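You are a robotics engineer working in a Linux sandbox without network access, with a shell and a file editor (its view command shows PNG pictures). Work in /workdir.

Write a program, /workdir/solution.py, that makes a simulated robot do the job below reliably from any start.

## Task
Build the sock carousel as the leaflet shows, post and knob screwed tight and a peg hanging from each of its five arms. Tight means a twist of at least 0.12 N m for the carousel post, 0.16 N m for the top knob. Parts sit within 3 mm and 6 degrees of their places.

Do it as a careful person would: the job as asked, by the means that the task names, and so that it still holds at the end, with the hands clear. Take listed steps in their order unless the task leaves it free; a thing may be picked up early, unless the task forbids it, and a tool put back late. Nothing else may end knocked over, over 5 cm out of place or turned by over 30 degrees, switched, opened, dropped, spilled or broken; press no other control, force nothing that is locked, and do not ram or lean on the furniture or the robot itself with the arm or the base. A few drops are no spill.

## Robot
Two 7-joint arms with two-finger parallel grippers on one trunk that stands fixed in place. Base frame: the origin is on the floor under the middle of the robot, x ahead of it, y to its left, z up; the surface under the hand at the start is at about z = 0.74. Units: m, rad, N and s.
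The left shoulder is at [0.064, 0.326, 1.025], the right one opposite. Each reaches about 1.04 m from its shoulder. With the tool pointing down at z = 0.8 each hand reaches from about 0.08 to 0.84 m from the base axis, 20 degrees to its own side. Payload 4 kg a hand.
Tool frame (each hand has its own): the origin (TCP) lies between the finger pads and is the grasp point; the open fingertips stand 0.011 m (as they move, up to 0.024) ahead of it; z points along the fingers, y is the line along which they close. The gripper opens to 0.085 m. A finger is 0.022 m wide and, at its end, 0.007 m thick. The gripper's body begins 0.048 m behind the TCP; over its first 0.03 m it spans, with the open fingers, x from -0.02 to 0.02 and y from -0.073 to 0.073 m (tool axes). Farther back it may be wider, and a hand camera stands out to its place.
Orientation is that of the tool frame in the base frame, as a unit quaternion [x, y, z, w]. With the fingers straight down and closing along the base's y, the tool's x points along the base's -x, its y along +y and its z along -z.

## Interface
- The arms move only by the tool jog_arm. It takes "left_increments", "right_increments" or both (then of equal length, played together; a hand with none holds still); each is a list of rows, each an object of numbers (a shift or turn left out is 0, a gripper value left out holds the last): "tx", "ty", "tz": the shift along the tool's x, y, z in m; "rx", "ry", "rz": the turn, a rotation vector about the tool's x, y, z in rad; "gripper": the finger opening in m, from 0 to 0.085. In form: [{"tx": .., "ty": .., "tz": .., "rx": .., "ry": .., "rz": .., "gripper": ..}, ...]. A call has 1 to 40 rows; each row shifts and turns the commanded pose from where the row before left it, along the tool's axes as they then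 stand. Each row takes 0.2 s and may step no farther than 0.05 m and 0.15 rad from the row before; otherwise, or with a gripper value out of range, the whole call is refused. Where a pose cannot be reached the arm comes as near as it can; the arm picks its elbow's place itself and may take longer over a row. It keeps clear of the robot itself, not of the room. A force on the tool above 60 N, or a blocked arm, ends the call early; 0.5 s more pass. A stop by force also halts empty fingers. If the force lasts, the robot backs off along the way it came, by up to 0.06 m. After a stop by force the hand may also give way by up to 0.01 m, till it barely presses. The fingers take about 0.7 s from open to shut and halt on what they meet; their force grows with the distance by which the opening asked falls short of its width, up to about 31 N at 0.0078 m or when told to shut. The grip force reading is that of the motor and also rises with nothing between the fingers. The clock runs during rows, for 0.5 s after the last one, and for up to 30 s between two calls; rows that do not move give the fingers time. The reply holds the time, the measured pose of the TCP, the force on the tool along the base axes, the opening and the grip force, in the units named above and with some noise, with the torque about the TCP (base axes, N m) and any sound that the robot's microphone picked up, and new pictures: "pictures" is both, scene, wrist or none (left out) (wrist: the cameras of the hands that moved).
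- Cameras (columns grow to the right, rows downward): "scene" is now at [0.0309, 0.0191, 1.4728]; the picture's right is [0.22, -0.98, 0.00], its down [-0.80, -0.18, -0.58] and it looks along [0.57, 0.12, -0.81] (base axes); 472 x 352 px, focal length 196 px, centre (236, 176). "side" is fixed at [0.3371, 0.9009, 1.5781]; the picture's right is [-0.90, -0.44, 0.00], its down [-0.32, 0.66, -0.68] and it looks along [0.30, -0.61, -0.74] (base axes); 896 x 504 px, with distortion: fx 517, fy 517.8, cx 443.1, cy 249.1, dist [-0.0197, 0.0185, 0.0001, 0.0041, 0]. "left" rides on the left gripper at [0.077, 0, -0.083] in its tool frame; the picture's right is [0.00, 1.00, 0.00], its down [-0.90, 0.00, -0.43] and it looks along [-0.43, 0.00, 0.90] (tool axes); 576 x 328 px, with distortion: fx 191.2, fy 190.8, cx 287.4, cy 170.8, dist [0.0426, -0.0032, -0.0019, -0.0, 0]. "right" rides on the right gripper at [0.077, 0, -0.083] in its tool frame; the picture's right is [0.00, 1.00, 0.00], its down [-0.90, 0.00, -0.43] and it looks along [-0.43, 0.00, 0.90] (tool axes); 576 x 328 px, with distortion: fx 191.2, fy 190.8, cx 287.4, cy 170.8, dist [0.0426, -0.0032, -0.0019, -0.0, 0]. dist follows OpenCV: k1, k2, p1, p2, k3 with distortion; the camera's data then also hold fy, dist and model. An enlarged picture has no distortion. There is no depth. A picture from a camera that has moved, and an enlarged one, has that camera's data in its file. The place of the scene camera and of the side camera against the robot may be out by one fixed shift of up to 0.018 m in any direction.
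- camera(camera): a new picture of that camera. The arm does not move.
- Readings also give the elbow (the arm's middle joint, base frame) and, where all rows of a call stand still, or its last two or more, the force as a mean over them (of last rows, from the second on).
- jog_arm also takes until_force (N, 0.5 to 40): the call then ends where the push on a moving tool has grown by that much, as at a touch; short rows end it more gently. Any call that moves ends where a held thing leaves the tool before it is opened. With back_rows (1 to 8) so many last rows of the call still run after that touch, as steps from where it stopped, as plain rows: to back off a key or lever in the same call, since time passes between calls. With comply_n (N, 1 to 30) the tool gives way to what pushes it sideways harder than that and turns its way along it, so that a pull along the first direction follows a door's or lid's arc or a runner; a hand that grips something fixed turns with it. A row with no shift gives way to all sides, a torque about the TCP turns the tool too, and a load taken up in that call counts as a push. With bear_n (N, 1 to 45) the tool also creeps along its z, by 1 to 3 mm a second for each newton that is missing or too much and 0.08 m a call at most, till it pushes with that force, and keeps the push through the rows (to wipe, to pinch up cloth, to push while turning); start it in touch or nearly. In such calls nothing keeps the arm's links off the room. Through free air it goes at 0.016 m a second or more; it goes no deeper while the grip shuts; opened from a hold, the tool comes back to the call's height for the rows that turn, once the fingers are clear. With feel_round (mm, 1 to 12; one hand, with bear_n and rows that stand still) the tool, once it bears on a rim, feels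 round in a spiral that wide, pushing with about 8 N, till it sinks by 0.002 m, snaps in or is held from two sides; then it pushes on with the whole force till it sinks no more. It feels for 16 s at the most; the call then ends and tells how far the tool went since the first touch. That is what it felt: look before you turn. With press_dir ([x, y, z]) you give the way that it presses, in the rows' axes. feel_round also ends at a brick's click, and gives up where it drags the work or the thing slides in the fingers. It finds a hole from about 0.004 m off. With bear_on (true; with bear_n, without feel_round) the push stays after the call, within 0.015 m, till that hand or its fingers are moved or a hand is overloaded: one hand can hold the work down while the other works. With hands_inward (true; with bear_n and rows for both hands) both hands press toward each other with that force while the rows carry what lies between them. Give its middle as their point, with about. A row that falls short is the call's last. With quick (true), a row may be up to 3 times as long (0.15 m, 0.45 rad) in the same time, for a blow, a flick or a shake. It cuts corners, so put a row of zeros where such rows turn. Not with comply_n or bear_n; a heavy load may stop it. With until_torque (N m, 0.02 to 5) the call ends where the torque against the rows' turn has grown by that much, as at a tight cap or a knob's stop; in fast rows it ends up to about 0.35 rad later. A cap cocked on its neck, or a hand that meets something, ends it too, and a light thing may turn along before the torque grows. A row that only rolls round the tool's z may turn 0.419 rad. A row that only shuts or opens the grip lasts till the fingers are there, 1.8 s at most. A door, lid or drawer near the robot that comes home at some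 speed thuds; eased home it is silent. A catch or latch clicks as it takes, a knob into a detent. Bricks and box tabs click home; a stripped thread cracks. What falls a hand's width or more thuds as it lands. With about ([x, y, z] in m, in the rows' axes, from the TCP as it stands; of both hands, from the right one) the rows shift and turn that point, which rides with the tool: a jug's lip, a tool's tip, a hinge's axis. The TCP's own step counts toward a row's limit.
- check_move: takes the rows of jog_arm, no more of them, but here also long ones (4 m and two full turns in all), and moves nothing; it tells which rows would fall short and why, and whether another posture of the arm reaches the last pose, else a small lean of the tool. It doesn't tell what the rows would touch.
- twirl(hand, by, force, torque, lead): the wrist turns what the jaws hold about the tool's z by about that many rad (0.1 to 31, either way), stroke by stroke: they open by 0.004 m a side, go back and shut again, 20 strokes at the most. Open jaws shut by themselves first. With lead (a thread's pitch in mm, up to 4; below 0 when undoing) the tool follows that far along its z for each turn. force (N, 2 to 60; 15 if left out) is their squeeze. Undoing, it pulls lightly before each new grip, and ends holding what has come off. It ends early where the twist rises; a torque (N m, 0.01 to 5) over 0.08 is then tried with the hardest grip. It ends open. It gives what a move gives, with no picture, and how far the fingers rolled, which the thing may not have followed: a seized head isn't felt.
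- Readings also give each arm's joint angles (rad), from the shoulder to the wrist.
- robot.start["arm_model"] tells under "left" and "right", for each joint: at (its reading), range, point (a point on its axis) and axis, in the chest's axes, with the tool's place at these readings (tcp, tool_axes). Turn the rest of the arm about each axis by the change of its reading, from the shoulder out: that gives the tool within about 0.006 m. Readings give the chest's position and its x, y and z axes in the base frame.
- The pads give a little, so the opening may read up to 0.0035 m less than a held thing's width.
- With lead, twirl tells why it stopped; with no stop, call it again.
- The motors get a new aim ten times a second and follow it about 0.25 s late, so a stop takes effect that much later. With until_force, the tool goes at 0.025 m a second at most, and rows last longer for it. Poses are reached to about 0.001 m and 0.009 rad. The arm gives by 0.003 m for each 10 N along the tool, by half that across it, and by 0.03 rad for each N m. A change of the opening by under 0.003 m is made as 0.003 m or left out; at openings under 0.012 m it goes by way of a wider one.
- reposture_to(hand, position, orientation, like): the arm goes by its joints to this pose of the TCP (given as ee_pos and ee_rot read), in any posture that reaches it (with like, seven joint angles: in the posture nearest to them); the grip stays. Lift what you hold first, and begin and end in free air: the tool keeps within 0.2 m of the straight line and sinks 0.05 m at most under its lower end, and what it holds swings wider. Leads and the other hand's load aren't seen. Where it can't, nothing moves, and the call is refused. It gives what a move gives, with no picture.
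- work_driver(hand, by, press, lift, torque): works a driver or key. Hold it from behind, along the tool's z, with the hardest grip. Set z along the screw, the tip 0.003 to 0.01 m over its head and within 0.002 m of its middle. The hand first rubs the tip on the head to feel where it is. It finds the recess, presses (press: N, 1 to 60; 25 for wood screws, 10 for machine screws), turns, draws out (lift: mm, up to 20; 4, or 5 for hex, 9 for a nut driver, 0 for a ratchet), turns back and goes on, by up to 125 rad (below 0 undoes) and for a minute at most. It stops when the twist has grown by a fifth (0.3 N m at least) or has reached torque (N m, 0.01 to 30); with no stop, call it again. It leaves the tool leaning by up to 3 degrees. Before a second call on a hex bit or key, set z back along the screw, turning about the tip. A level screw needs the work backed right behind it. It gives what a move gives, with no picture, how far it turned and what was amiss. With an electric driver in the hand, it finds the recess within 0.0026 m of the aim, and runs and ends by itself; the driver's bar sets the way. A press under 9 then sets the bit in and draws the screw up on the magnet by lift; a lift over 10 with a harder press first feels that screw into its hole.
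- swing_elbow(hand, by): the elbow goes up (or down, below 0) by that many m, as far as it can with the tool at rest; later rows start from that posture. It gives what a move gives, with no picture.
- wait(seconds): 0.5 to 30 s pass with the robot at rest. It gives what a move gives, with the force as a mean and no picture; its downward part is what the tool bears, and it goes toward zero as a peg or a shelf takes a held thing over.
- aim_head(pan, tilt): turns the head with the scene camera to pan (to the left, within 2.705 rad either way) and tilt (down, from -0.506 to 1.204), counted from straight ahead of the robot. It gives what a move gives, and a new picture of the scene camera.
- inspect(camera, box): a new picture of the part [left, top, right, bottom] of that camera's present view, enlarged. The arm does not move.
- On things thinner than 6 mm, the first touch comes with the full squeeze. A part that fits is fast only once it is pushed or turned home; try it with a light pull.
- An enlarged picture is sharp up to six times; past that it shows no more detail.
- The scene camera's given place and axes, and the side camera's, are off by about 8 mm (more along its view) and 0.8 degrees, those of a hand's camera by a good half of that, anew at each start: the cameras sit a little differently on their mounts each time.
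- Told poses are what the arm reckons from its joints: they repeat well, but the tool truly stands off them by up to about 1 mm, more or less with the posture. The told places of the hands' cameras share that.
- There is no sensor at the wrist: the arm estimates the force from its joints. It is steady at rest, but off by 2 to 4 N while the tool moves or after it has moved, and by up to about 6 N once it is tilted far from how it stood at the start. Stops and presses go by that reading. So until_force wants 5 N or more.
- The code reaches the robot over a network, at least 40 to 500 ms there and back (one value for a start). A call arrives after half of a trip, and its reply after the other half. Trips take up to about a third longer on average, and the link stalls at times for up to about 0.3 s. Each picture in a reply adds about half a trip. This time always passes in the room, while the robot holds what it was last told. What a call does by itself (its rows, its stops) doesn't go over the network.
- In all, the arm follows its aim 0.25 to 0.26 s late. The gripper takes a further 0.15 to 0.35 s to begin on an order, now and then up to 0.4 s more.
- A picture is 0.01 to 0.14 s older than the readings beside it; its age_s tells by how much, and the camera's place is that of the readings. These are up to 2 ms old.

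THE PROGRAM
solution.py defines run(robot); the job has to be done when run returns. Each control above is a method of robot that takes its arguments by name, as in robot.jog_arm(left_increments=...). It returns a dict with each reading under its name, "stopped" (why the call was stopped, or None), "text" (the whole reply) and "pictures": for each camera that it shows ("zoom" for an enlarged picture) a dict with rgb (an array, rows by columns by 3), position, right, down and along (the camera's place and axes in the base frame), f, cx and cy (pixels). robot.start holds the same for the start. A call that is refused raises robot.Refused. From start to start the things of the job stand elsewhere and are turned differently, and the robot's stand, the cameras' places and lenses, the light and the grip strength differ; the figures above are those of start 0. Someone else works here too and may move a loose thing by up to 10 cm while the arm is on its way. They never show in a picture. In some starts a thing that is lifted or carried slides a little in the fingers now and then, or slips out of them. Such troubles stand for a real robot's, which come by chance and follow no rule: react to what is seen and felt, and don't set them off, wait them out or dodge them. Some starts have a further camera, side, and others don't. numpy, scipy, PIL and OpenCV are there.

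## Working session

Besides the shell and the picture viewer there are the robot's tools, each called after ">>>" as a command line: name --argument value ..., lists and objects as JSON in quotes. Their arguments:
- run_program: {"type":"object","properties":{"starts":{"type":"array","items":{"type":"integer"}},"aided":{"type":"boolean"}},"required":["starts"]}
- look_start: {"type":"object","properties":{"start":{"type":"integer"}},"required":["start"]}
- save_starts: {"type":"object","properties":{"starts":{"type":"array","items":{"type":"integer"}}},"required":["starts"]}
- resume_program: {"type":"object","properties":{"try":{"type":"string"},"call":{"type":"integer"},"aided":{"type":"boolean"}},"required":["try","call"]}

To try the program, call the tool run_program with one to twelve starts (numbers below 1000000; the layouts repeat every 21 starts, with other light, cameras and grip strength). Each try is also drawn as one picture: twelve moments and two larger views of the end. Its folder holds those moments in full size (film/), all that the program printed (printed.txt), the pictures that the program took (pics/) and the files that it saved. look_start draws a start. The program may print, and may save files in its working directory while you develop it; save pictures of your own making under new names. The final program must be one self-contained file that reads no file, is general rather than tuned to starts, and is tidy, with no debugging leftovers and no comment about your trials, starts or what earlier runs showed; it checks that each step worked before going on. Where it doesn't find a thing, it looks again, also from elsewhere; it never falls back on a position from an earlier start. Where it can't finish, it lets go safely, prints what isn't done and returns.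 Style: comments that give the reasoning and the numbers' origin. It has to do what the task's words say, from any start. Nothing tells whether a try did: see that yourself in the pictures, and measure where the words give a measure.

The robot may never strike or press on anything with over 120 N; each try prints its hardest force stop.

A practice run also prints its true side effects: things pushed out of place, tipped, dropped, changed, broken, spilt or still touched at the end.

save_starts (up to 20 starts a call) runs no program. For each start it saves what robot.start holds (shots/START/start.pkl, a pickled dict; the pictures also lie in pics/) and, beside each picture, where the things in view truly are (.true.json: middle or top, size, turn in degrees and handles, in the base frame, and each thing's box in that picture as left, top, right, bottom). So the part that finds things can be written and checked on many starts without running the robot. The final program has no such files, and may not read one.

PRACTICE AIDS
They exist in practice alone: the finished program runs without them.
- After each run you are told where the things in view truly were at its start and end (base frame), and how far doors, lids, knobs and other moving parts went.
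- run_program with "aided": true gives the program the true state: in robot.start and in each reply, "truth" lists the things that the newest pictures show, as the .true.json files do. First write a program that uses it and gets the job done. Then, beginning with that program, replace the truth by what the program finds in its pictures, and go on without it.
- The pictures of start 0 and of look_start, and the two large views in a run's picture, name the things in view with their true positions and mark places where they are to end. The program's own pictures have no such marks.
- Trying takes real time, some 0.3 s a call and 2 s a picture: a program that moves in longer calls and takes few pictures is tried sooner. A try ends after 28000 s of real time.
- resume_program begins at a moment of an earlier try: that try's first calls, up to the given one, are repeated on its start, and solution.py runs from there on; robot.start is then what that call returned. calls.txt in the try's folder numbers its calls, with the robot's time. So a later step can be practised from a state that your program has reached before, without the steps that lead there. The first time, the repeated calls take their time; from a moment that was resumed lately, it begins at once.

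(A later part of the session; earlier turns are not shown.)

View /workdir/v/a.png

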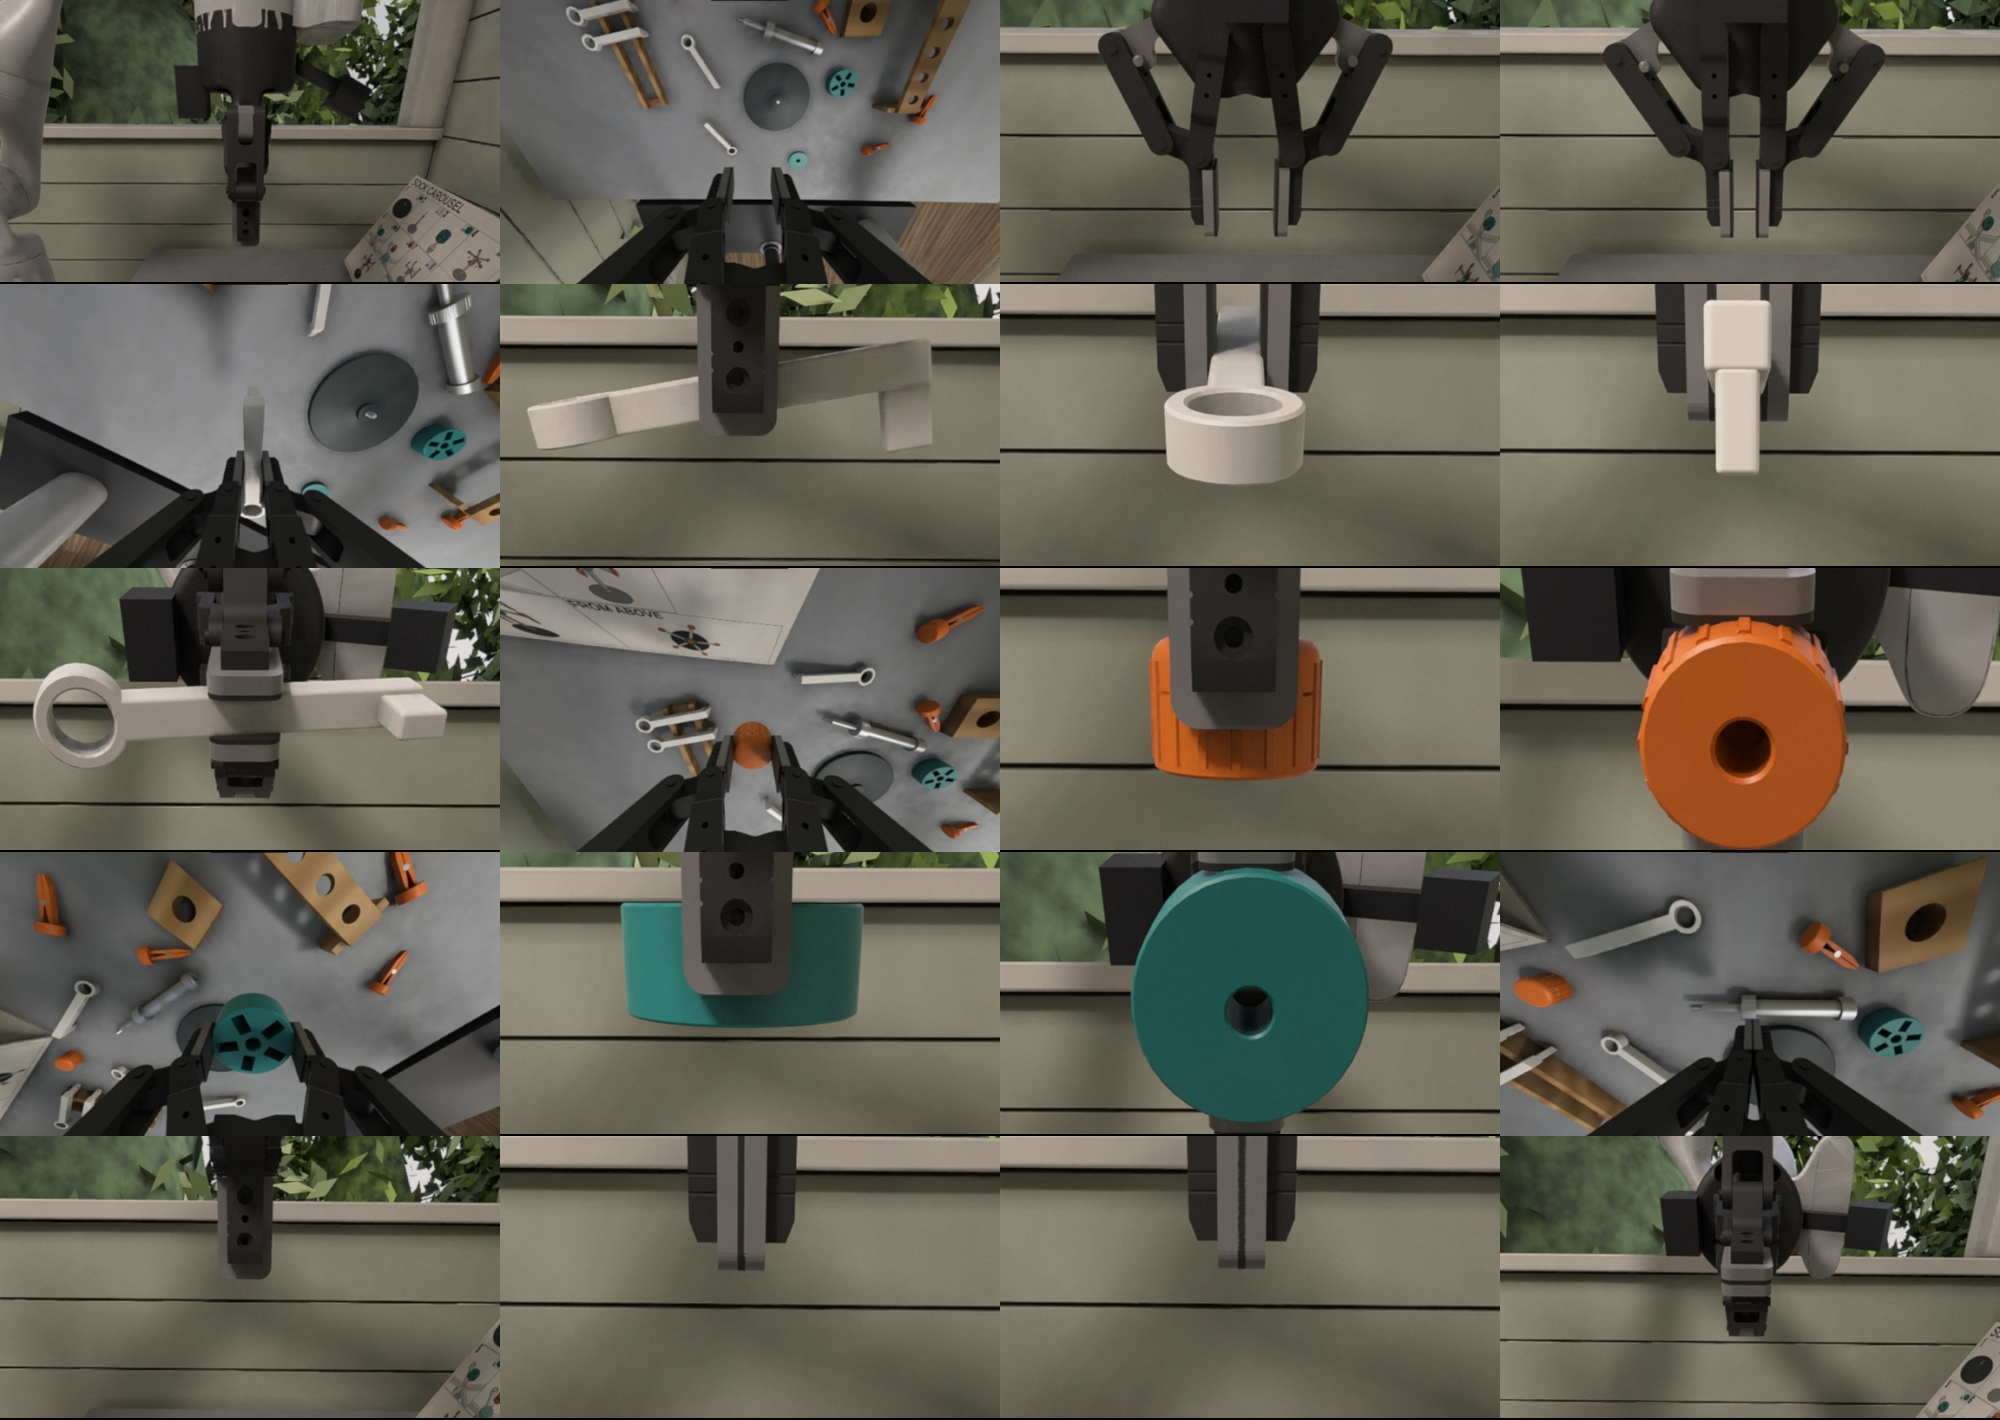

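```bash
cd /workdir; ls; ls src ex runs; cat src/00_head.py; cat src/10_geometry.py
```

```text
ex
pics
runs
shots
solution.py
src
start0
tools.py
v
ex:
base.py
cal0.py
cal1.py
cal2.py
dims.py
dls.py
e1.py
e2.py
e3.py
e4.py
fit0.py
kin.py
kin0.py
util.py

runs:
003_start0
004_start0
005_start2
006_start2

src:
00_head.py
10_geometry.py
"""Builds the sock carousel."""

import itertools

import cv2
import numpy as np
from scipy import ndimage
from scipy.spatial import cKDTree
from scipy.spatial.transform import Rotation


# ---------------------------------------------------------------- frames and solids

MM = 0.001
UP = np.array([0.0, 0.0, 1.0])


def turn(rotvec):
    return Rotation.from_rotvec(rotvec).as_matrix()


def about_x(angle):
    return turn([angle, 0, 0])


def about_y(angle):
    return turn([0, angle, 0])


def about_z(angle):
    return turn([0, 0, angle])


def unit(v):
    v = np.asarray(v, float)
    return v / np.maximum(np.linalg.norm(v, axis=-1, keepdims=True), 1e-12)


def wrap(angle, period=2 * np.pi):
    return (angle + period / 2) % period - period / 2


def heading(v):
    return np.arctan2(v[1], v[0])


def angle_between(a, b):
    return np.arccos(np.clip(unit(a) @ unit(b), -1, 1))


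def least_turn(a, b):
    """The smallest rotation that takes direction a to direction b."""
    return turn(unit(np.cross(a, b)) * angle_between(a, b))


class Pose:
    """A rigid frame. a @ b chains two frames; a(points) maps points out of frame a."""

    def __init__(self, p=(0, 0, 0), R=np.eye(3)):
        self.p, self.R = np.array(p, float), np.array(R, float)

    def __matmul__(self, other):
        return Pose(self(other.p), self.R @ other.R)

    def __call__(self, points):
        return np.asarray(points) @ self.R.T + self.p

    def inv(self):
        return Pose(-self.R.T @ self.p, self.R.T)

    def shifted(self, by):
        return Pose(self.p + by, self.R)

    def turned(self, R, pivot):
        return Pose(R @ (self.p - pivot) + pivot, R @ self.R)

    def gap(self, other):
        """Distance and angle to another frame."""
        return np.linalg.norm(self.p - other.p), Rotation.from_matrix(self.R.T @ other.R).magnitude()

    def toward(self, other, share):
        rotvec = Rotation.from_matrix(self.R.T @ other.R).as_rotvec()
        return Pose(self.p + share * (other.p - self.p), self.R @ turn(share * rotvec))


def line_marks(a, b, spacing=2 * MM):
    """Points along a straight edge, each with the edge's direction."""
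    a, b = np.asarray(a, float), np.asarray(b, float)
    n = max(2, int(np.linalg.norm(b - a) / spacing))
    return a + np.outer((np.arange(n) + 0.5) / n, b - a), np.tile(unit(b - a), (n, 1))


def circle_marks(centre, radius):
    n = int(np.clip(2 * np.pi * radius / (2 * MM), 24, 90))
    a = np.arange(n) * 2 * np.pi / n
    out = np.column_stack([np.cos(a), np.sin(a), 0 * a])
    return centre + radius * out, np.cross(UP, out)


class Round:
    """A cylinder or cone about an upright axis through (x, 0), bored or not. Sizes in mm."""

    def __init__(self, z0, z1, r0, r1=None, x=0.0, bore=0.0):
        self.z0, self.z1, self.r0, self.bore = z0 * MM, z1 * MM, r0 * MM, bore * MM
        self.r1 = self.r0 if r1 is None else r1 * MM
        self.foot = np.array([x * MM, 0, 0])
        self.rims = [(self.foot + self.z0 * UP, self.r0), (self.foot + self.z1 * UP, self.r1)]
        self.hull = np.vstack([circle_marks(*rim)[0] for rim in self.rims])

    def distance(self, P):
        r, z = np.hypot(P[..., 0] - self.foot[0], P[..., 1]), P[..., 2]
        radial = np.maximum(r - np.interp(z, [self.z0, self.z1], [self.r0, self.r1]),
                            self.bore - r if self.bore else -1.0)
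        axial = np.maximum(self.z0 - z, z - self.z1)
        return np.hypot(np.maximum(radial, 0), np.maximum(axial, 0)) + np.minimum(np.maximum(radial, axial), 0)

    def edges(self):
        """Points, directions and two ways out of the solid, for each fixed edge."""
        for centre, radius in self.rims:
            P, T = circle_marks(centre, radius)
            yield P, T, np.cross(T, UP), np.cross(T, UP)
            if self.bore:
                P, T = circle_marks(centre, self.bore)
                yield P, T, np.cross(UP, T), np.cross(UP, T)

    def outline(self, eye):
        """The two lines along which the mantle turns away from the eye."""
        v = eye - self.foot
        radius = self.r0 + (self.r1 - self.r0) * (v[2] - self.z0) / (self.z1 - self.z0)
        half = np.arccos(np.clip(radius / max(np.hypot(v[0], v[1]), 1e-9), -1, 1))
        for a in (heading(v) - half, heading(v) + half):
            out = np.array([np.cos(a), np.sin(a), 0])
            yield line_marks(*[centre + r * out for centre, r in self.rims])

    def skin(self, spacing):
        zs = np.linspace(0, 1, max(2, int((self.z1 - self.z0) / spacing) + 1))
        a = np.linspace(0, 2 * np.pi, max(6, int(2 * np.pi * self.r0 / spacing)), endpoint=False)
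        out = np.column_stack([np.cos(a), np.sin(a), 0 * a])
        return np.vstack([self.foot + (self.z0 + s * (self.z1 - self.z0)) * UP
                          + (self.r0 + s * (self.r1 - self.r0)) * out for s in zs])


class Block:
    """A box between two corners, in mm."""

    def __init__(self, x, y, z):
        self.lo, self.hi = np.sort(np.array([x, y, z], float) * MM, axis=1).T
        self.hull = np.array(list(itertools.product(*zip(self.lo, self.hi))))

    def distance(self, P):
        d = np.maximum(self.lo - P, P - self.hi)
        return np.linalg.norm(np.maximum(d, 0), axis=-1) + np.minimum(d.max(axis=-1), 0)

    def edges(self):
        for a, b in itertools.combinations(self.hull, 2):
            if np.count_nonzero(a != b) == 1:
                P, T = line_marks(a, b)
                ways = np.diag(np.sign(a - (self.lo + self.hi) / 2))[a == b]
                yield P, T, np.tile(ways[0], (len(P), 1)), np.tile(ways[1], (len(P), 1))

    def outline(self, eye):
        return ()

    def skin(self, spacing):
        axes = [np.linspace(a, b, max(2, int(np.ceil((b - a) / spacing)) + 1)) for a, b in zip(self.lo, self.hi)]
        P = np.array(list(itertools.product(*axes)))
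        return P[self.distance(P) > -1e-6]


class Shape:
    """A union of solids, with further edges (marks) that lie in its surface."""

    def __init__(self, solids, marks=()):
        self.solids = solids
        P, T, one, other = map(np.vstack, zip(*[e for s in solids for e in s.edges()]))
        # An edge that is buried in another solid, or flush with it, does not show.
        shows = np.minimum(self.distance(P + 0.3 * MM * one), self.distance(P + 0.3 * MM * other)) > 0.1 * MM
        self.marks = [(P[shows], T[shows])] + list(marks)
        self.hull = np.vstack([s.hull for s in solids])
        self.middle = (self.hull.min(axis=0) + self.hull.max(axis=0)) / 2
        self.radius = np.linalg.norm(self.hull - self.middle, axis=1).max()
        self.skin = np.vstack([s.skin(6 * MM) for s in solids])

    def distance(self, P):
        return np.min([s.distance(P) for s in self.solids], axis=0)

    def hides(self, P, eye, margin, reach=0.2):
        """Which points have the shape between themselves and the eye (traced in growing steps)."""
        steps = np.geomspace(0.7 * MM, reach, 36)
        return self.distance(P[:, None] + steps[:, None] * unit(eye - P)[:, None]).min(axis=1) < margin

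    def contours(self, eye):
        """Edge points and directions that an eye in the shape's frame can see."""
        P, T = map(np.vstack, zip(*self.marks, *[line for s in self.solids for line in s.outline(eye)]))
        seen = ~self.hides(P, eye, -0.12 * MM, 2 * self.radius)
        return P[seen], T[seen]
```

```bash
cd /workdir; cat tools.py; cat ex/base.py; cat ex/kin.py; cat ex/util.py
```

```text
import pickle, json, numpy as np, cv2, glob, os
from PIL import Image
def load(s): return pickle.load(open(f'/workdir/shots/{s}/start.pkl','rb'))
def truth(s):
    out=[]
    for f in sorted(glob.glob(f'/workdir/shots/{s}/pics/*.true.json')):
        for t in json.load(open(f))['things']:
            if not any(o['name']==t['name'] and o['centre']==t['centre'] for o in out): out.append(t)
    return out
def sheet(ims,out,cols=3,w=None):
    ims=[np.array(Image.open(i).convert('RGB')) if isinstance(i,str) else i for i in ims]
    if w: ims=[cv2.resize(i,(w,int(i.shape[0]*w/i.shape[1])),interpolation=cv2.INTER_AREA if w<i.shape[1] else cv2.INTER_CUBIC) for i in ims]
    H=max(i.shape[0] for i in ims);W=max(i.shape[1] for i in ims)
    rows=(len(ims)+cols-1)//cols
    S=np.zeros((rows*H,cols*W,3),np.uint8)
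    for k,i in enumerate(ims): S[k//cols*H:k//cols*H+i.shape[0],k%cols*W:k%cols*W+i.shape[1]]=i
    Image.fromarray(S).save(out)
import numpy as np, cv2, pickle, time
from scipy.spatial.transform import Rotation as Rot
def Rz(a): return Rot.from_rotvec([0,0,a]).as_matrix()
def Ry(a): return Rot.from_rotvec([0,a,0]).as_matrix()
def Rx(a): return Rot.from_rotvec([a,0,0]).as_matrix()
DOWN=np.diag([-1.,1,-1])
class B:
    def __init__(s,robot):
        s.r=robot; s.last=robot.start; s.n=0; s.log=[]
    def upd(s,rep):
        s.last={**s.last,**rep}; return rep
    def pose(s,h):
        return np.array(s.last[h+'_ee_pos']),Rot.from_quat(s.last[h+'_ee_rot']).as_matrix()
    def rows(s,p0,R0,p1,R1,step=0.04,rstep=0.13):
        rv=Rot.from_matrix(R0.T@R1).as_rotvec()
        n=max(1,int(np.ceil(max(np.linalg.norm(p1-p0)/step,np.linalg.norm(rv)/rstep))))
        out=[];R=R0
        for i in range(n):
            t=R.T@(p1-p0)/n; r=rv/n
            out.append(dict(tx=t[0],ty=t[1],tz=t[2],rx=r[0],ry=r[1],rz=r[2]))
            R=R@Rot.from_rotvec(r).as_matrix()
        return [{k:float(v) for k,v in o.items()} for o in out]
    def go(s,h,p,R=None,step=0.04,rstep=0.13,**kw):
        p0,R0=s.pose(h); p=np.array(p,float); R=R0 if R is None else R
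        rows=s.rows(p0,R0,p,R,step,rstep)
        for i in range(0,len(rows),40):
            rep=s.upd(s.r.jog_arm(**{h+'_increments':rows[i:i+40]},**kw))
        p1,R1=s.pose(h)
        print('go',h,np.round(p,4),'err mm',np.round((p1-p)*1e3,1),'deg %.2f'%np.degrees(Rot.from_matrix(R1.T@R).magnitude()),rep['stopped'],'F',rep[h+'_wrist_force'],'t',rep['time_s'])
        return rep
    def grip(s,h,w):
        rep=s.upd(s.r.jog_arm(**{h+'_increments':[dict(gripper=w)]}))
        print('grip',h,w,rep[h+'_width'],rep[h+'_gripper_force'],rep['stopped']); return rep
    def keep(s,tag,cam,pic,rep):
        d=dict(tag=tag,cam=cam,pic=pic,state={k:v for k,v in s.last.items() if k not in('pictures','arm_model')})
        pickle.dump(d,open(f'{s.n:03d}_{tag}.pkl','wb')); s.n+=1
        return pic
    def cam(s,cam,tag):
        rep=s.upd(s.r.camera(camera=cam)); return s.keep(tag,cam,rep['pictures'][cam],rep)
    def zoom(s,cam,box,tag):
        rep=s.upd(s.r.inspect(camera=cam,box=[int(round(b)) for b in box])); return s.keep(tag,cam,rep['pictures']['zoom'],rep)
def proj(pic,X):
    d=np.array(X)-np.array(pic['position']); z=d@np.array(pic['along']); x=d@np.array(pic['right'])/z; y=d@np.array(pic['down'])/z
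    k=pic.get('dist',[0]*5); r2=x*x+y*y; g=1+k[0]*r2+k[1]*r2*r2
    xd=x*g+2*k[2]*x*y+k[3]*(r2+2*x*x); yd=y*g+k[2]*(r2+2*y*y)+2*k[3]*x*y
    return np.array([pic['cx']+pic['f']*xd,pic['cy']+pic.get('fy',pic['f'])*yd]),z
class Arm:
    def __init__(s,start,h):
        m=start['arm_model'][h]; C=np.array(start['chest position'])
        P=np.array(m['point']);A=np.array(m['axis']);A/=np.linalg.norm(A,axis=1)[:,None];t=np.array(m['tcp']);X=np.array(m['tool_axes']).T
        for i in range(7):
            R=Rot.from_rotvec(-m['at'][i]*A[i]).as_matrix()
            P[i+1:]=(P[i+1:]-P[i])@R.T+P[i];A[i+1:]=A[i+1:]@R.T;t=R@(t-P[i])+P[i];X=R@X
        s.P=P+C;s.A=A;s.t=t+C;s.X=Rot.from_matrix(X).as_matrix();s.rng=np.array(m['range'])
        s.S=np.array([s.P[0,0],s.P[0,1],s.P[1,2]]);s.l1=P[3,2]-P[1,2];s.l2=P[5,2]-P[3,2];s.l3=t[2]-P[5,2]
        s.sg=np.sign(A[::2,2]); s.side=np.sign(s.S[1])
    def fk(s,q):
        R=np.eye(3);t=np.zeros(3);P=[];A=[]
        for i in range(7):
            P.append(R@s.P[i]+t);A.append(R@s.A[i])
            Ri=Rot.from_rotvec(q[i]*s.A[i]).as_matrix()
            t=t+R@(s.P[i]-Ri@s.P[i]);R=R@Ri
        return R@s.t+t,R@s.X,np.array(P),np.array(A)
    def swivel(s,q):
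        p,R,P,A=s.fk(q); n=P[5]-s.S;n/=np.linalg.norm(n)
        u=np.array([0,0,1.])-n[2]*n;u/=np.linalg.norm(u);v=np.cross(u,n)*s.side
        e=P[3]-s.S; return np.arctan2(e@v,e@u)
    def ik(s,p,R,sw=0.3):
        W=p-s.l3*R[:,2];d=np.linalg.norm(W-s.S)
        if d>=s.l1+s.l2: return None
        n=(W-s.S)/d;u=np.array([0,0,1.])-n[2]*n;u/=np.linalg.norm(u);v=np.cross(u,n)*s.side
        a=(d*d+s.l1**2-s.l2**2)/(2*d);E=s.S+a*n+np.sqrt(s.l1**2-a*a)*(np.cos(sw)*u+np.sin(sw)*v)
        e=(E-s.S)/s.l1;a1=np.arctan2(e[1],e[0]);q2=np.arccos(e[2]);M=Rz(a1)@Ry(q2)
        f=M.T@(W-E)/s.l2;a3=np.arctan2(f[1],f[0]);q4=np.arccos(f[2]);M=M@Rz(a3)@Ry(q4)
        T=M.T@R@s.X.T;a5=np.arctan2(T[1,2],T[0,2]);q6=np.arccos(T[2,2]);a7=np.arctan2(T[2,1],-T[2,0])
        return np.array([a1*s.sg[0],q2,a3*s.sg[1],q4,a5*s.sg[2],q6,a7*s.sg[3]])
OUT=np.diag([1.,-1,-1])
def tool(yaw,tilt=0,az=0):
    return Rot.from_rotvec(tilt*np.array([np.sin(az),-np.cos(az),0])).as_matrix()@Rz(yaw)@OUT
np.set_printoptions(precision=4,suppress=True,linewidth=200)
CAM=np.array([0.077,0,-0.083])
class X(B):
    def __init__(s,robot,model=None):
        B.__init__(s,robot); s.K={h:Arm(model or robot.start,h) for h in('left','right')}
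        s.cmd={h:s.pose(h) for h in s.K}
    def rp(s,h,p,R,sw=0.25):
        p=np.array(p,float); q=s.K[h].ik(p,R,sw)
        if q is None: print('no ik',p); return False
        try: s.upd(s.r.reposture_to(hand=h,position=p.tolist(),orientation=Rot.from_matrix(R).as_quat().tolist(),like=q.tolist()))
        except s.r.Refused as e: print('refused',e); return False
        s.cmd[h]=(p,R); return True
    def mv(s,h,p,R=None,step=0.04,rstep=0.13,still=1,show=False,**kw):
        p0,R0=s.cmd[h]; p=np.array(p,float); R=R0 if R is None else R
        rows=s.rows(p0,R0,p,R,step,rstep)+[dict(tx=0.)]*still
        for i in range(0,len(rows),40):
            rep=s.upd(s.r.jog_arm(**{h+'_increments':rows[i:i+40]},**kw))
            if rep['stopped']: break
        p1,R1=s.pose(h); s.cmd[h]=(p,R) if not rep['stopped'] else (p1,R1)
        e=np.linalg.norm(p1-p)
        if show or e>0.002 or rep['stopped']: print('mv',h,p,'err mm',np.round((p1-p)*1e3,1),'deg %.2f'%np.degrees(Rot.from_matrix(R1.T@R).magnitude()),rep['stopped'],'F',rep[h+'_wrist_force'],'T',rep[h+'_wrist_torque'],'w',rep[h+'_width'],'t',rep['time_s'])
        return rep
    def campic(s,h):
        p,R=s.pose(h); d=dict(s.r.start['pictures'][h]) if h in s.r.start.get('pictures',{}) else dict(f=191.2,fy=190.8,cx=287.4,cy=170.8,dist=[0.0426,-0.0032,-0.0019,0,0])
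        d.update(position=p+R@CAM,right=R[:,1],down=R@[-.9026,0,-.4305],along=R@[-.4305,0,.9026]); return d
    def zoom_at(s,h,Xw,size,tag):
        uv,z=proj(s.campic(h),Xw); r=max(size/z*191,27.3)
        return s.zoom(h,[max(0,uv[0]-r),max(0,uv[1]-r),min(576,uv[0]+r),min(328,uv[1]+r)],tag)
    def look(s,h,Xw,R,dist,ang,size,tag,rp=False):
        p=np.array(Xw)-R@(CAM+dist*np.array([-np.sin(ang),0,np.cos(ang)]))
        if s.K[h].ik(p,R) is None: print('unreachable',tag,p); return
        if rp: s.rp(h,p,R)
        else: s.mv(h,p,R,still=3)
        return s.zoom_at(h,Xw,size,tag)
```

```bash
cd /workdir; cat ex/fit0.py; cat ex/cal0.py; cat ex/dims.py
```

```text
from tools import *
exec(open('src/00_head.py').read()+open('src/10_geometry.py').read())
np.set_printoptions(precision=2,suppress=True,linewidth=200)
class V:
    def __init__(s,d,use_ee=False):
        p=d['pic'];s.rgb=p['rgb'];s.f=p['f'];s.c=np.array([p['cx'],p['cy']]);s.hand=d['cam'];s.tag=d['tag'];s.state=d['state']
        s.told=Pose(p['position'],Rotation.from_matrix(np.column_stack([p['right'],p['down'],p['along']])).as_matrix())
        s.ee=Pose(d['state'][s.hand+'_ee_pos'],Rotation.from_quat(d['state'][s.hand+'_ee_rot']).as_matrix())
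        if use_ee: s.told=s.ee@Pose([.077,0,-.083],Rotation.from_matrix(np.column_stack([[0,1,0],[-.9026,0,-.4305],[-.4305,0,.9026]])).as_matrix())
        s.cam=s.told
        s.log=cv2.GaussianBlur(np.log(s.rgb.astype(np.float32)+25),(0,0),0.7)
    def px(s,X,cam=None):
        Y=(cam or s.cam).inv()(X);return s.f*Y[...,:2]/Y[...,2:]+s.c
    def search(s,uv,n,rng):
        t=np.arange(-rng-1,rng+1.01,0.5);tan=n[:,::-1]*[1,-1];prof=0
        for k in(-1.5,0,1.5):
            G=(uv[:,None]+k*tan[:,None]+t[None,:,None]*n[:,None]).astype(np.float32)
            prof=prof+cv2.remap(s.log,G,None,cv2.INTER_LINEAR,borderMode=cv2.BORDER_REPLICATE)/3
        g=np.linalg.norm(prof[:,2:]-prof[:,:-2],axis=2);t=t[1:-1]
        peak=(g[:,1:-1]>=g[:,2:])&(g[:,1:-1]>=g[:,:-2])
        k=np.argmax(peak*np.sqrt(g[:,1:-1])*np.exp(-0.5*(t[1:-1]/(0.6*rng))**2),axis=1)+1;i=np.arange(len(k))
        a,b,c=g[i,k-1],g[i,k],g[i,k+1]
        return t[k]+0.5*np.clip(0.5*(a-c)/np.minimum(a-2*b+c,-1e-9),-.5,.5),b
def P6(x): return Pose(x[:3]*1e-3,turn(x[3:]*1e-3))
def bundle(views,gen,x,prior,ranges,show=None):
    """gen(x,view,idx)->(cam pose, list of world points, tangents); fixed counts"""
    x0=x.copy()
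    for rng in ranges:
        obs=[]
        for v in views:
            cam,P,T,vis=gen(x,v,True)
            uv=v.px(P,cam);t=unit(v.px(P+1e-4*T,cam)-uv);n=t[:,::-1]*[1,-1]
            ok=vis&(uv[:,0]>3)&(uv[:,1]>3)&(uv[:,0]<v.rgb.shape[1]-3)&(uv[:,1]<v.rgb.shape[0]-3)
            d,g=v.search(uv[ok],n[ok],rng);obs.append((ok,uv[ok]+d[:,None]*n[ok],n[ok],np.clip((g-0.015)/0.05,0,1)))
        def res(x):
            out=[]
            for v,(ok,tg,n,w) in zip(views,obs):
                cam,P,T,_=gen(x,v,False);out.append(((v.px(P[ok],cam)-tg)*n).sum(1))
            return np.concatenate(out)
        w0=np.concatenate([o[3] for o in obs]);r=res(x)
        J=np.column_stack([(res(x+1e-3*e)-r)/1e-3 for e in np.eye(len(x))]);dx=0*x
        for it in range(8):
            w=w0/(1+((r+J@dx)/max(0.5,rng/4))**2)**2
            H=J.T@(J*w[:,None])+np.diag(1/prior**2);dx=-np.linalg.solve(H,J.T@(w*r)+(x-x0)/prior**2)
        x=x+dx
    r=r+J@dx
    return x,np.sqrt(np.diag(np.linalg.inv(H))),np.sqrt((w*r*r).sum()/w.sum()),w.sum()/len(w)
def draw(v,gen,x,s=1.5):
    cam,P,T,vis=gen(x,v,True);im=cv2.resize(v.rgb,None,fx=s,fy=s,interpolation=cv2.INTER_CUBIC)
    for u in (v.px(P[vis],cam)+0.5)*s-0.5: cv2.circle(im,tuple(np.round(u*8).astype(int).tolist()),8,(255,0,255),-1,cv2.LINE_AA,3)
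    return im
def loadv(pat,**k): return [V(pickle.load(open(f,'rb')),**k) for f in sorted(glob.glob(pat))]
exec(open('ex/fit0.py').read())
from scipy.optimize import least_squares
def studtop(v,guess):
    # brute force: circle of 3 mm at the stud top
    P,T=circle_marks(np.array(guess),3*MM);uv=v.px(P);t=unit(v.px(P+1e-4*T)-uv);n=t[:,::-1]*[1,-1]
    L=v.log.mean(2);gx=cv2.Sobel(L,cv2.CV_32F,1,0);gy=cv2.Sobel(L,cv2.CV_32F,0,1)
    R=90;o=np.stack(np.meshgrid(np.arange(-R,R+1),np.arange(-R,R+1)),-1).astype(np.float32);S=0
    for u,m in zip(uv,n):
        G=(o+u).astype(np.float32);g=cv2.remap(gx,G,None,1)*m[0]+cv2.remap(gy,G,None,1)*m[1];S=S+np.minimum(np.abs(g),0.25)
    j,i=np.unravel_index(S.argmax(),S.shape);off=o[j,i].astype(float);sc=1;c=v.px(np.array(guess))
    for rng in(3,2,2):
        q=c+off+(uv-c)*sc;d,g=v.search(q,n,rng);A=np.column_stack([n,((uv-c)*n).sum(1)]);w=np.ones(len(d))
        for it in range(5): z=np.linalg.lstsq(A*w[:,None],d*w,rcond=None)[0];w=1/(1+((d-A@z)/0.5)**2)
        off+=z[:2];sc+=z[2]
    return c+off,sc
if __name__=='__main__':
  for ee in (False,True):
    for h in('left','right'):
        vs=loadv(f'runs/005_start2/*stud_{h}.pkl',use_ee=ee);g=np.array([0.511,0.019,0.782])
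        m=[studtop(v,g) for v in vs]
        def res(x): return np.concatenate([(v.px(g+x[6:9]*1e-3,v.told@P6(x[:6]))-u)*(v.told.inv()(g)[2]/v.f*1e3) for v,(u,sc) in zip(vs,m)])
        r=least_squares(res,np.zeros(9));print(h,ee,r.x,'rms mm',np.sqrt((r.fun**2).mean()),'\n',r.fun,'\n',np.sqrt(np.diag(np.linalg.inv(r.jac.T@r.jac)))*0.2,np.array([s for u,s in m])*3)
exec(open('ex/fit0.py').read())
import sys
CAL={'right':P6(np.array([3.11,4.97,-4.62,4.44,1.41,-7.11])),'left':P6(np.array([-2.93,1.05,-5.77,3.09,2.62,-7.33]))}
def rect(c,a,r0,r1,w,z):
    R=about_z(a);C=[R@np.array([r*MM,s*w/2*MM,z*MM]) for r,s in((r0,-1),(r1,-1),(r1,1),(r0,1))]
    return [lm(C[i],C[(i+1)%4],8) for i in range(4)]
def lm(a,b,n):
    a,b=np.asarray(a,float),np.asarray(b,float);return a+np.outer((np.arange(n)+.5)/n,b-a),np.tile(unit(b-a),(n,1))
line_marks=lambda a,b,spacing=0: lm(a,b,14)
def circle_marks(centre,radius):
    a=np.arange(60)*2*np.pi/60;out=np.column_stack([np.cos(a),np.sin(a),0*a]);return centre+radius*out,np.cross(UP,out)
def run(views,build,dims,poses,shared=True,ranges=(25,18,12,8,5,3,3,2,2),pp=(5,5,5,100,100,100),dp=1.0):
    names=list(dims);nd=len(names);npz=1 if shared else len(views)
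    x=np.r_[[dims[n] for n in names],np.zeros(6*npz)];prior=np.r_[[1e-3 if n.startswith('_') else dp for n in names],list(pp)*npz]
    def gen(x,v,vis):
        k=0 if shared else views.index(v);d=x[nd+6*k:nd+6*k+6];pose=poses[k]@P6(d);cam=v.told@CAL[v.hand]
        solids,marks=build(**{n.lstrip('_'):a for n,a in zip(names,x)});eye=pose.inv()(cam.p)
        P,T,o1,o2=map(np.vstack,zip(*[e for s in solids for e in s.edges()]));n0=len(P)
        P,T=map(np.vstack,zip((P,T),*marks,*[l for s in solids for l in s.outline(eye)]));ok=None
        if vis:
            S=Shape(solids);ok=~S.hides(P,eye,-0.12*MM);ok[:n0]&=np.minimum(S.distance(P[:n0]+.3*MM*o1),S.distance(P[:n0]+.3*MM*o2))>.1*MM
        return cam,pose(P),T@pose.R.T,ok
    p0=prior.copy();p0[:nd]=1e-3
    x,sd,rms,inl=bundle(views,gen,x,p0,ranges)
    x,sd,rms,inl=bundle(views,gen,x,prior,(8,6,4,3,2,2,2))
    print({n:(round(float(a),2),round(float(s),2)) for n,a,s in zip(names,x,sd)},x[nd:].reshape(-1,6),'rms',rms,inl)
    return [draw(v,gen,x,1) for v in views]
ims=[]
D='runs/005_start2/'
def hub(r,h,c,bore,bc,r0,r1,w): return [Round(0,h-c,r),Round(h-c,h,r,r-c)],[circle_marks(h*MM*UP,(bore+bc)*MM),circle_marks((h-bc)*MM*UP,bore*MM)]+[m for k in range(5) for m in rect(0,k*2*np.pi/5,r0,r1,w,h)]
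ims+=run(loadv(D+'*_hub.pkl'),hub,dict(r=29,h=25,c=.8,bore=5.3,bc=.6,r0=11,r1=25,w=8),[Pose([.5467,-.1234,.7398],about_z(np.radians(118)))],pp=(5,5,.3,1,1,100))
def disc(r,h,c,bore,bc): return [Round(0,h-c,r),Round(h-c,h,r,r-c)],[circle_marks(h*MM*UP,(bore+bc)*MM),circle_marks((h-bc)*MM*UP,bore*MM)]
ims+=run(loadv(D+'*_disc.pkl'),disc,dict(r=26,h=10,c=.8,bore=5.3,bc=.6),[Pose([.3407,-.0554,.7398])],pp=(5,5,.3,1,1,1))
def foot(r,h,rb,hb,rs,hs,c): return [Round(0,h,r),Round(h,hb,rb),Round(hb,hs-c,rs),Round(hs-c,hs,rs,rs-c)],[circle_marks(hb*MM*UP,rs*MM)]
ims+=run(loadv(D+'*stud_right.pkl')+loadv(D+'*_post.pkl'),foot,dict(r=80,h=12,rb=15,hb=26,rs=4,hs=42,c=1),[Pose([.5117,.0196,.7398])],pp=(1,1,.01,1,1,1),dp=3)[-5:]
def peg(r,h,L,w,t,lt,wt): return [Round(-h,0,r),Block((-w/2,w/2),(-t/2,t/2),(lt-L,-h)),Block((-wt/2,wt/2),(-t/2,t/2),(-L,lt-L))],[]
ax=np.array([np.cos(np.radians(-20))*np.sin(np.radians(80)),np.sin(np.radians(-20))*np.sin(np.radians(80)),np.cos(np.radians(80))])
for yaw in (160,):
    Rp=about_z(np.radians(yaw))@about_y(np.radians(80))@about_z(np.pi/2)
    ims+=run(loadv(D+'*_peg.pkl'),peg,dict(r=13,h=14,L=69,w=13,t=8,lt=15,wt=6),[Pose(np.array([.4857,-.3374,.749])+0.0345*Rp[:,2],Rp)],dp=2)
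sheet(ims,'v/a.png',cols=3)
```

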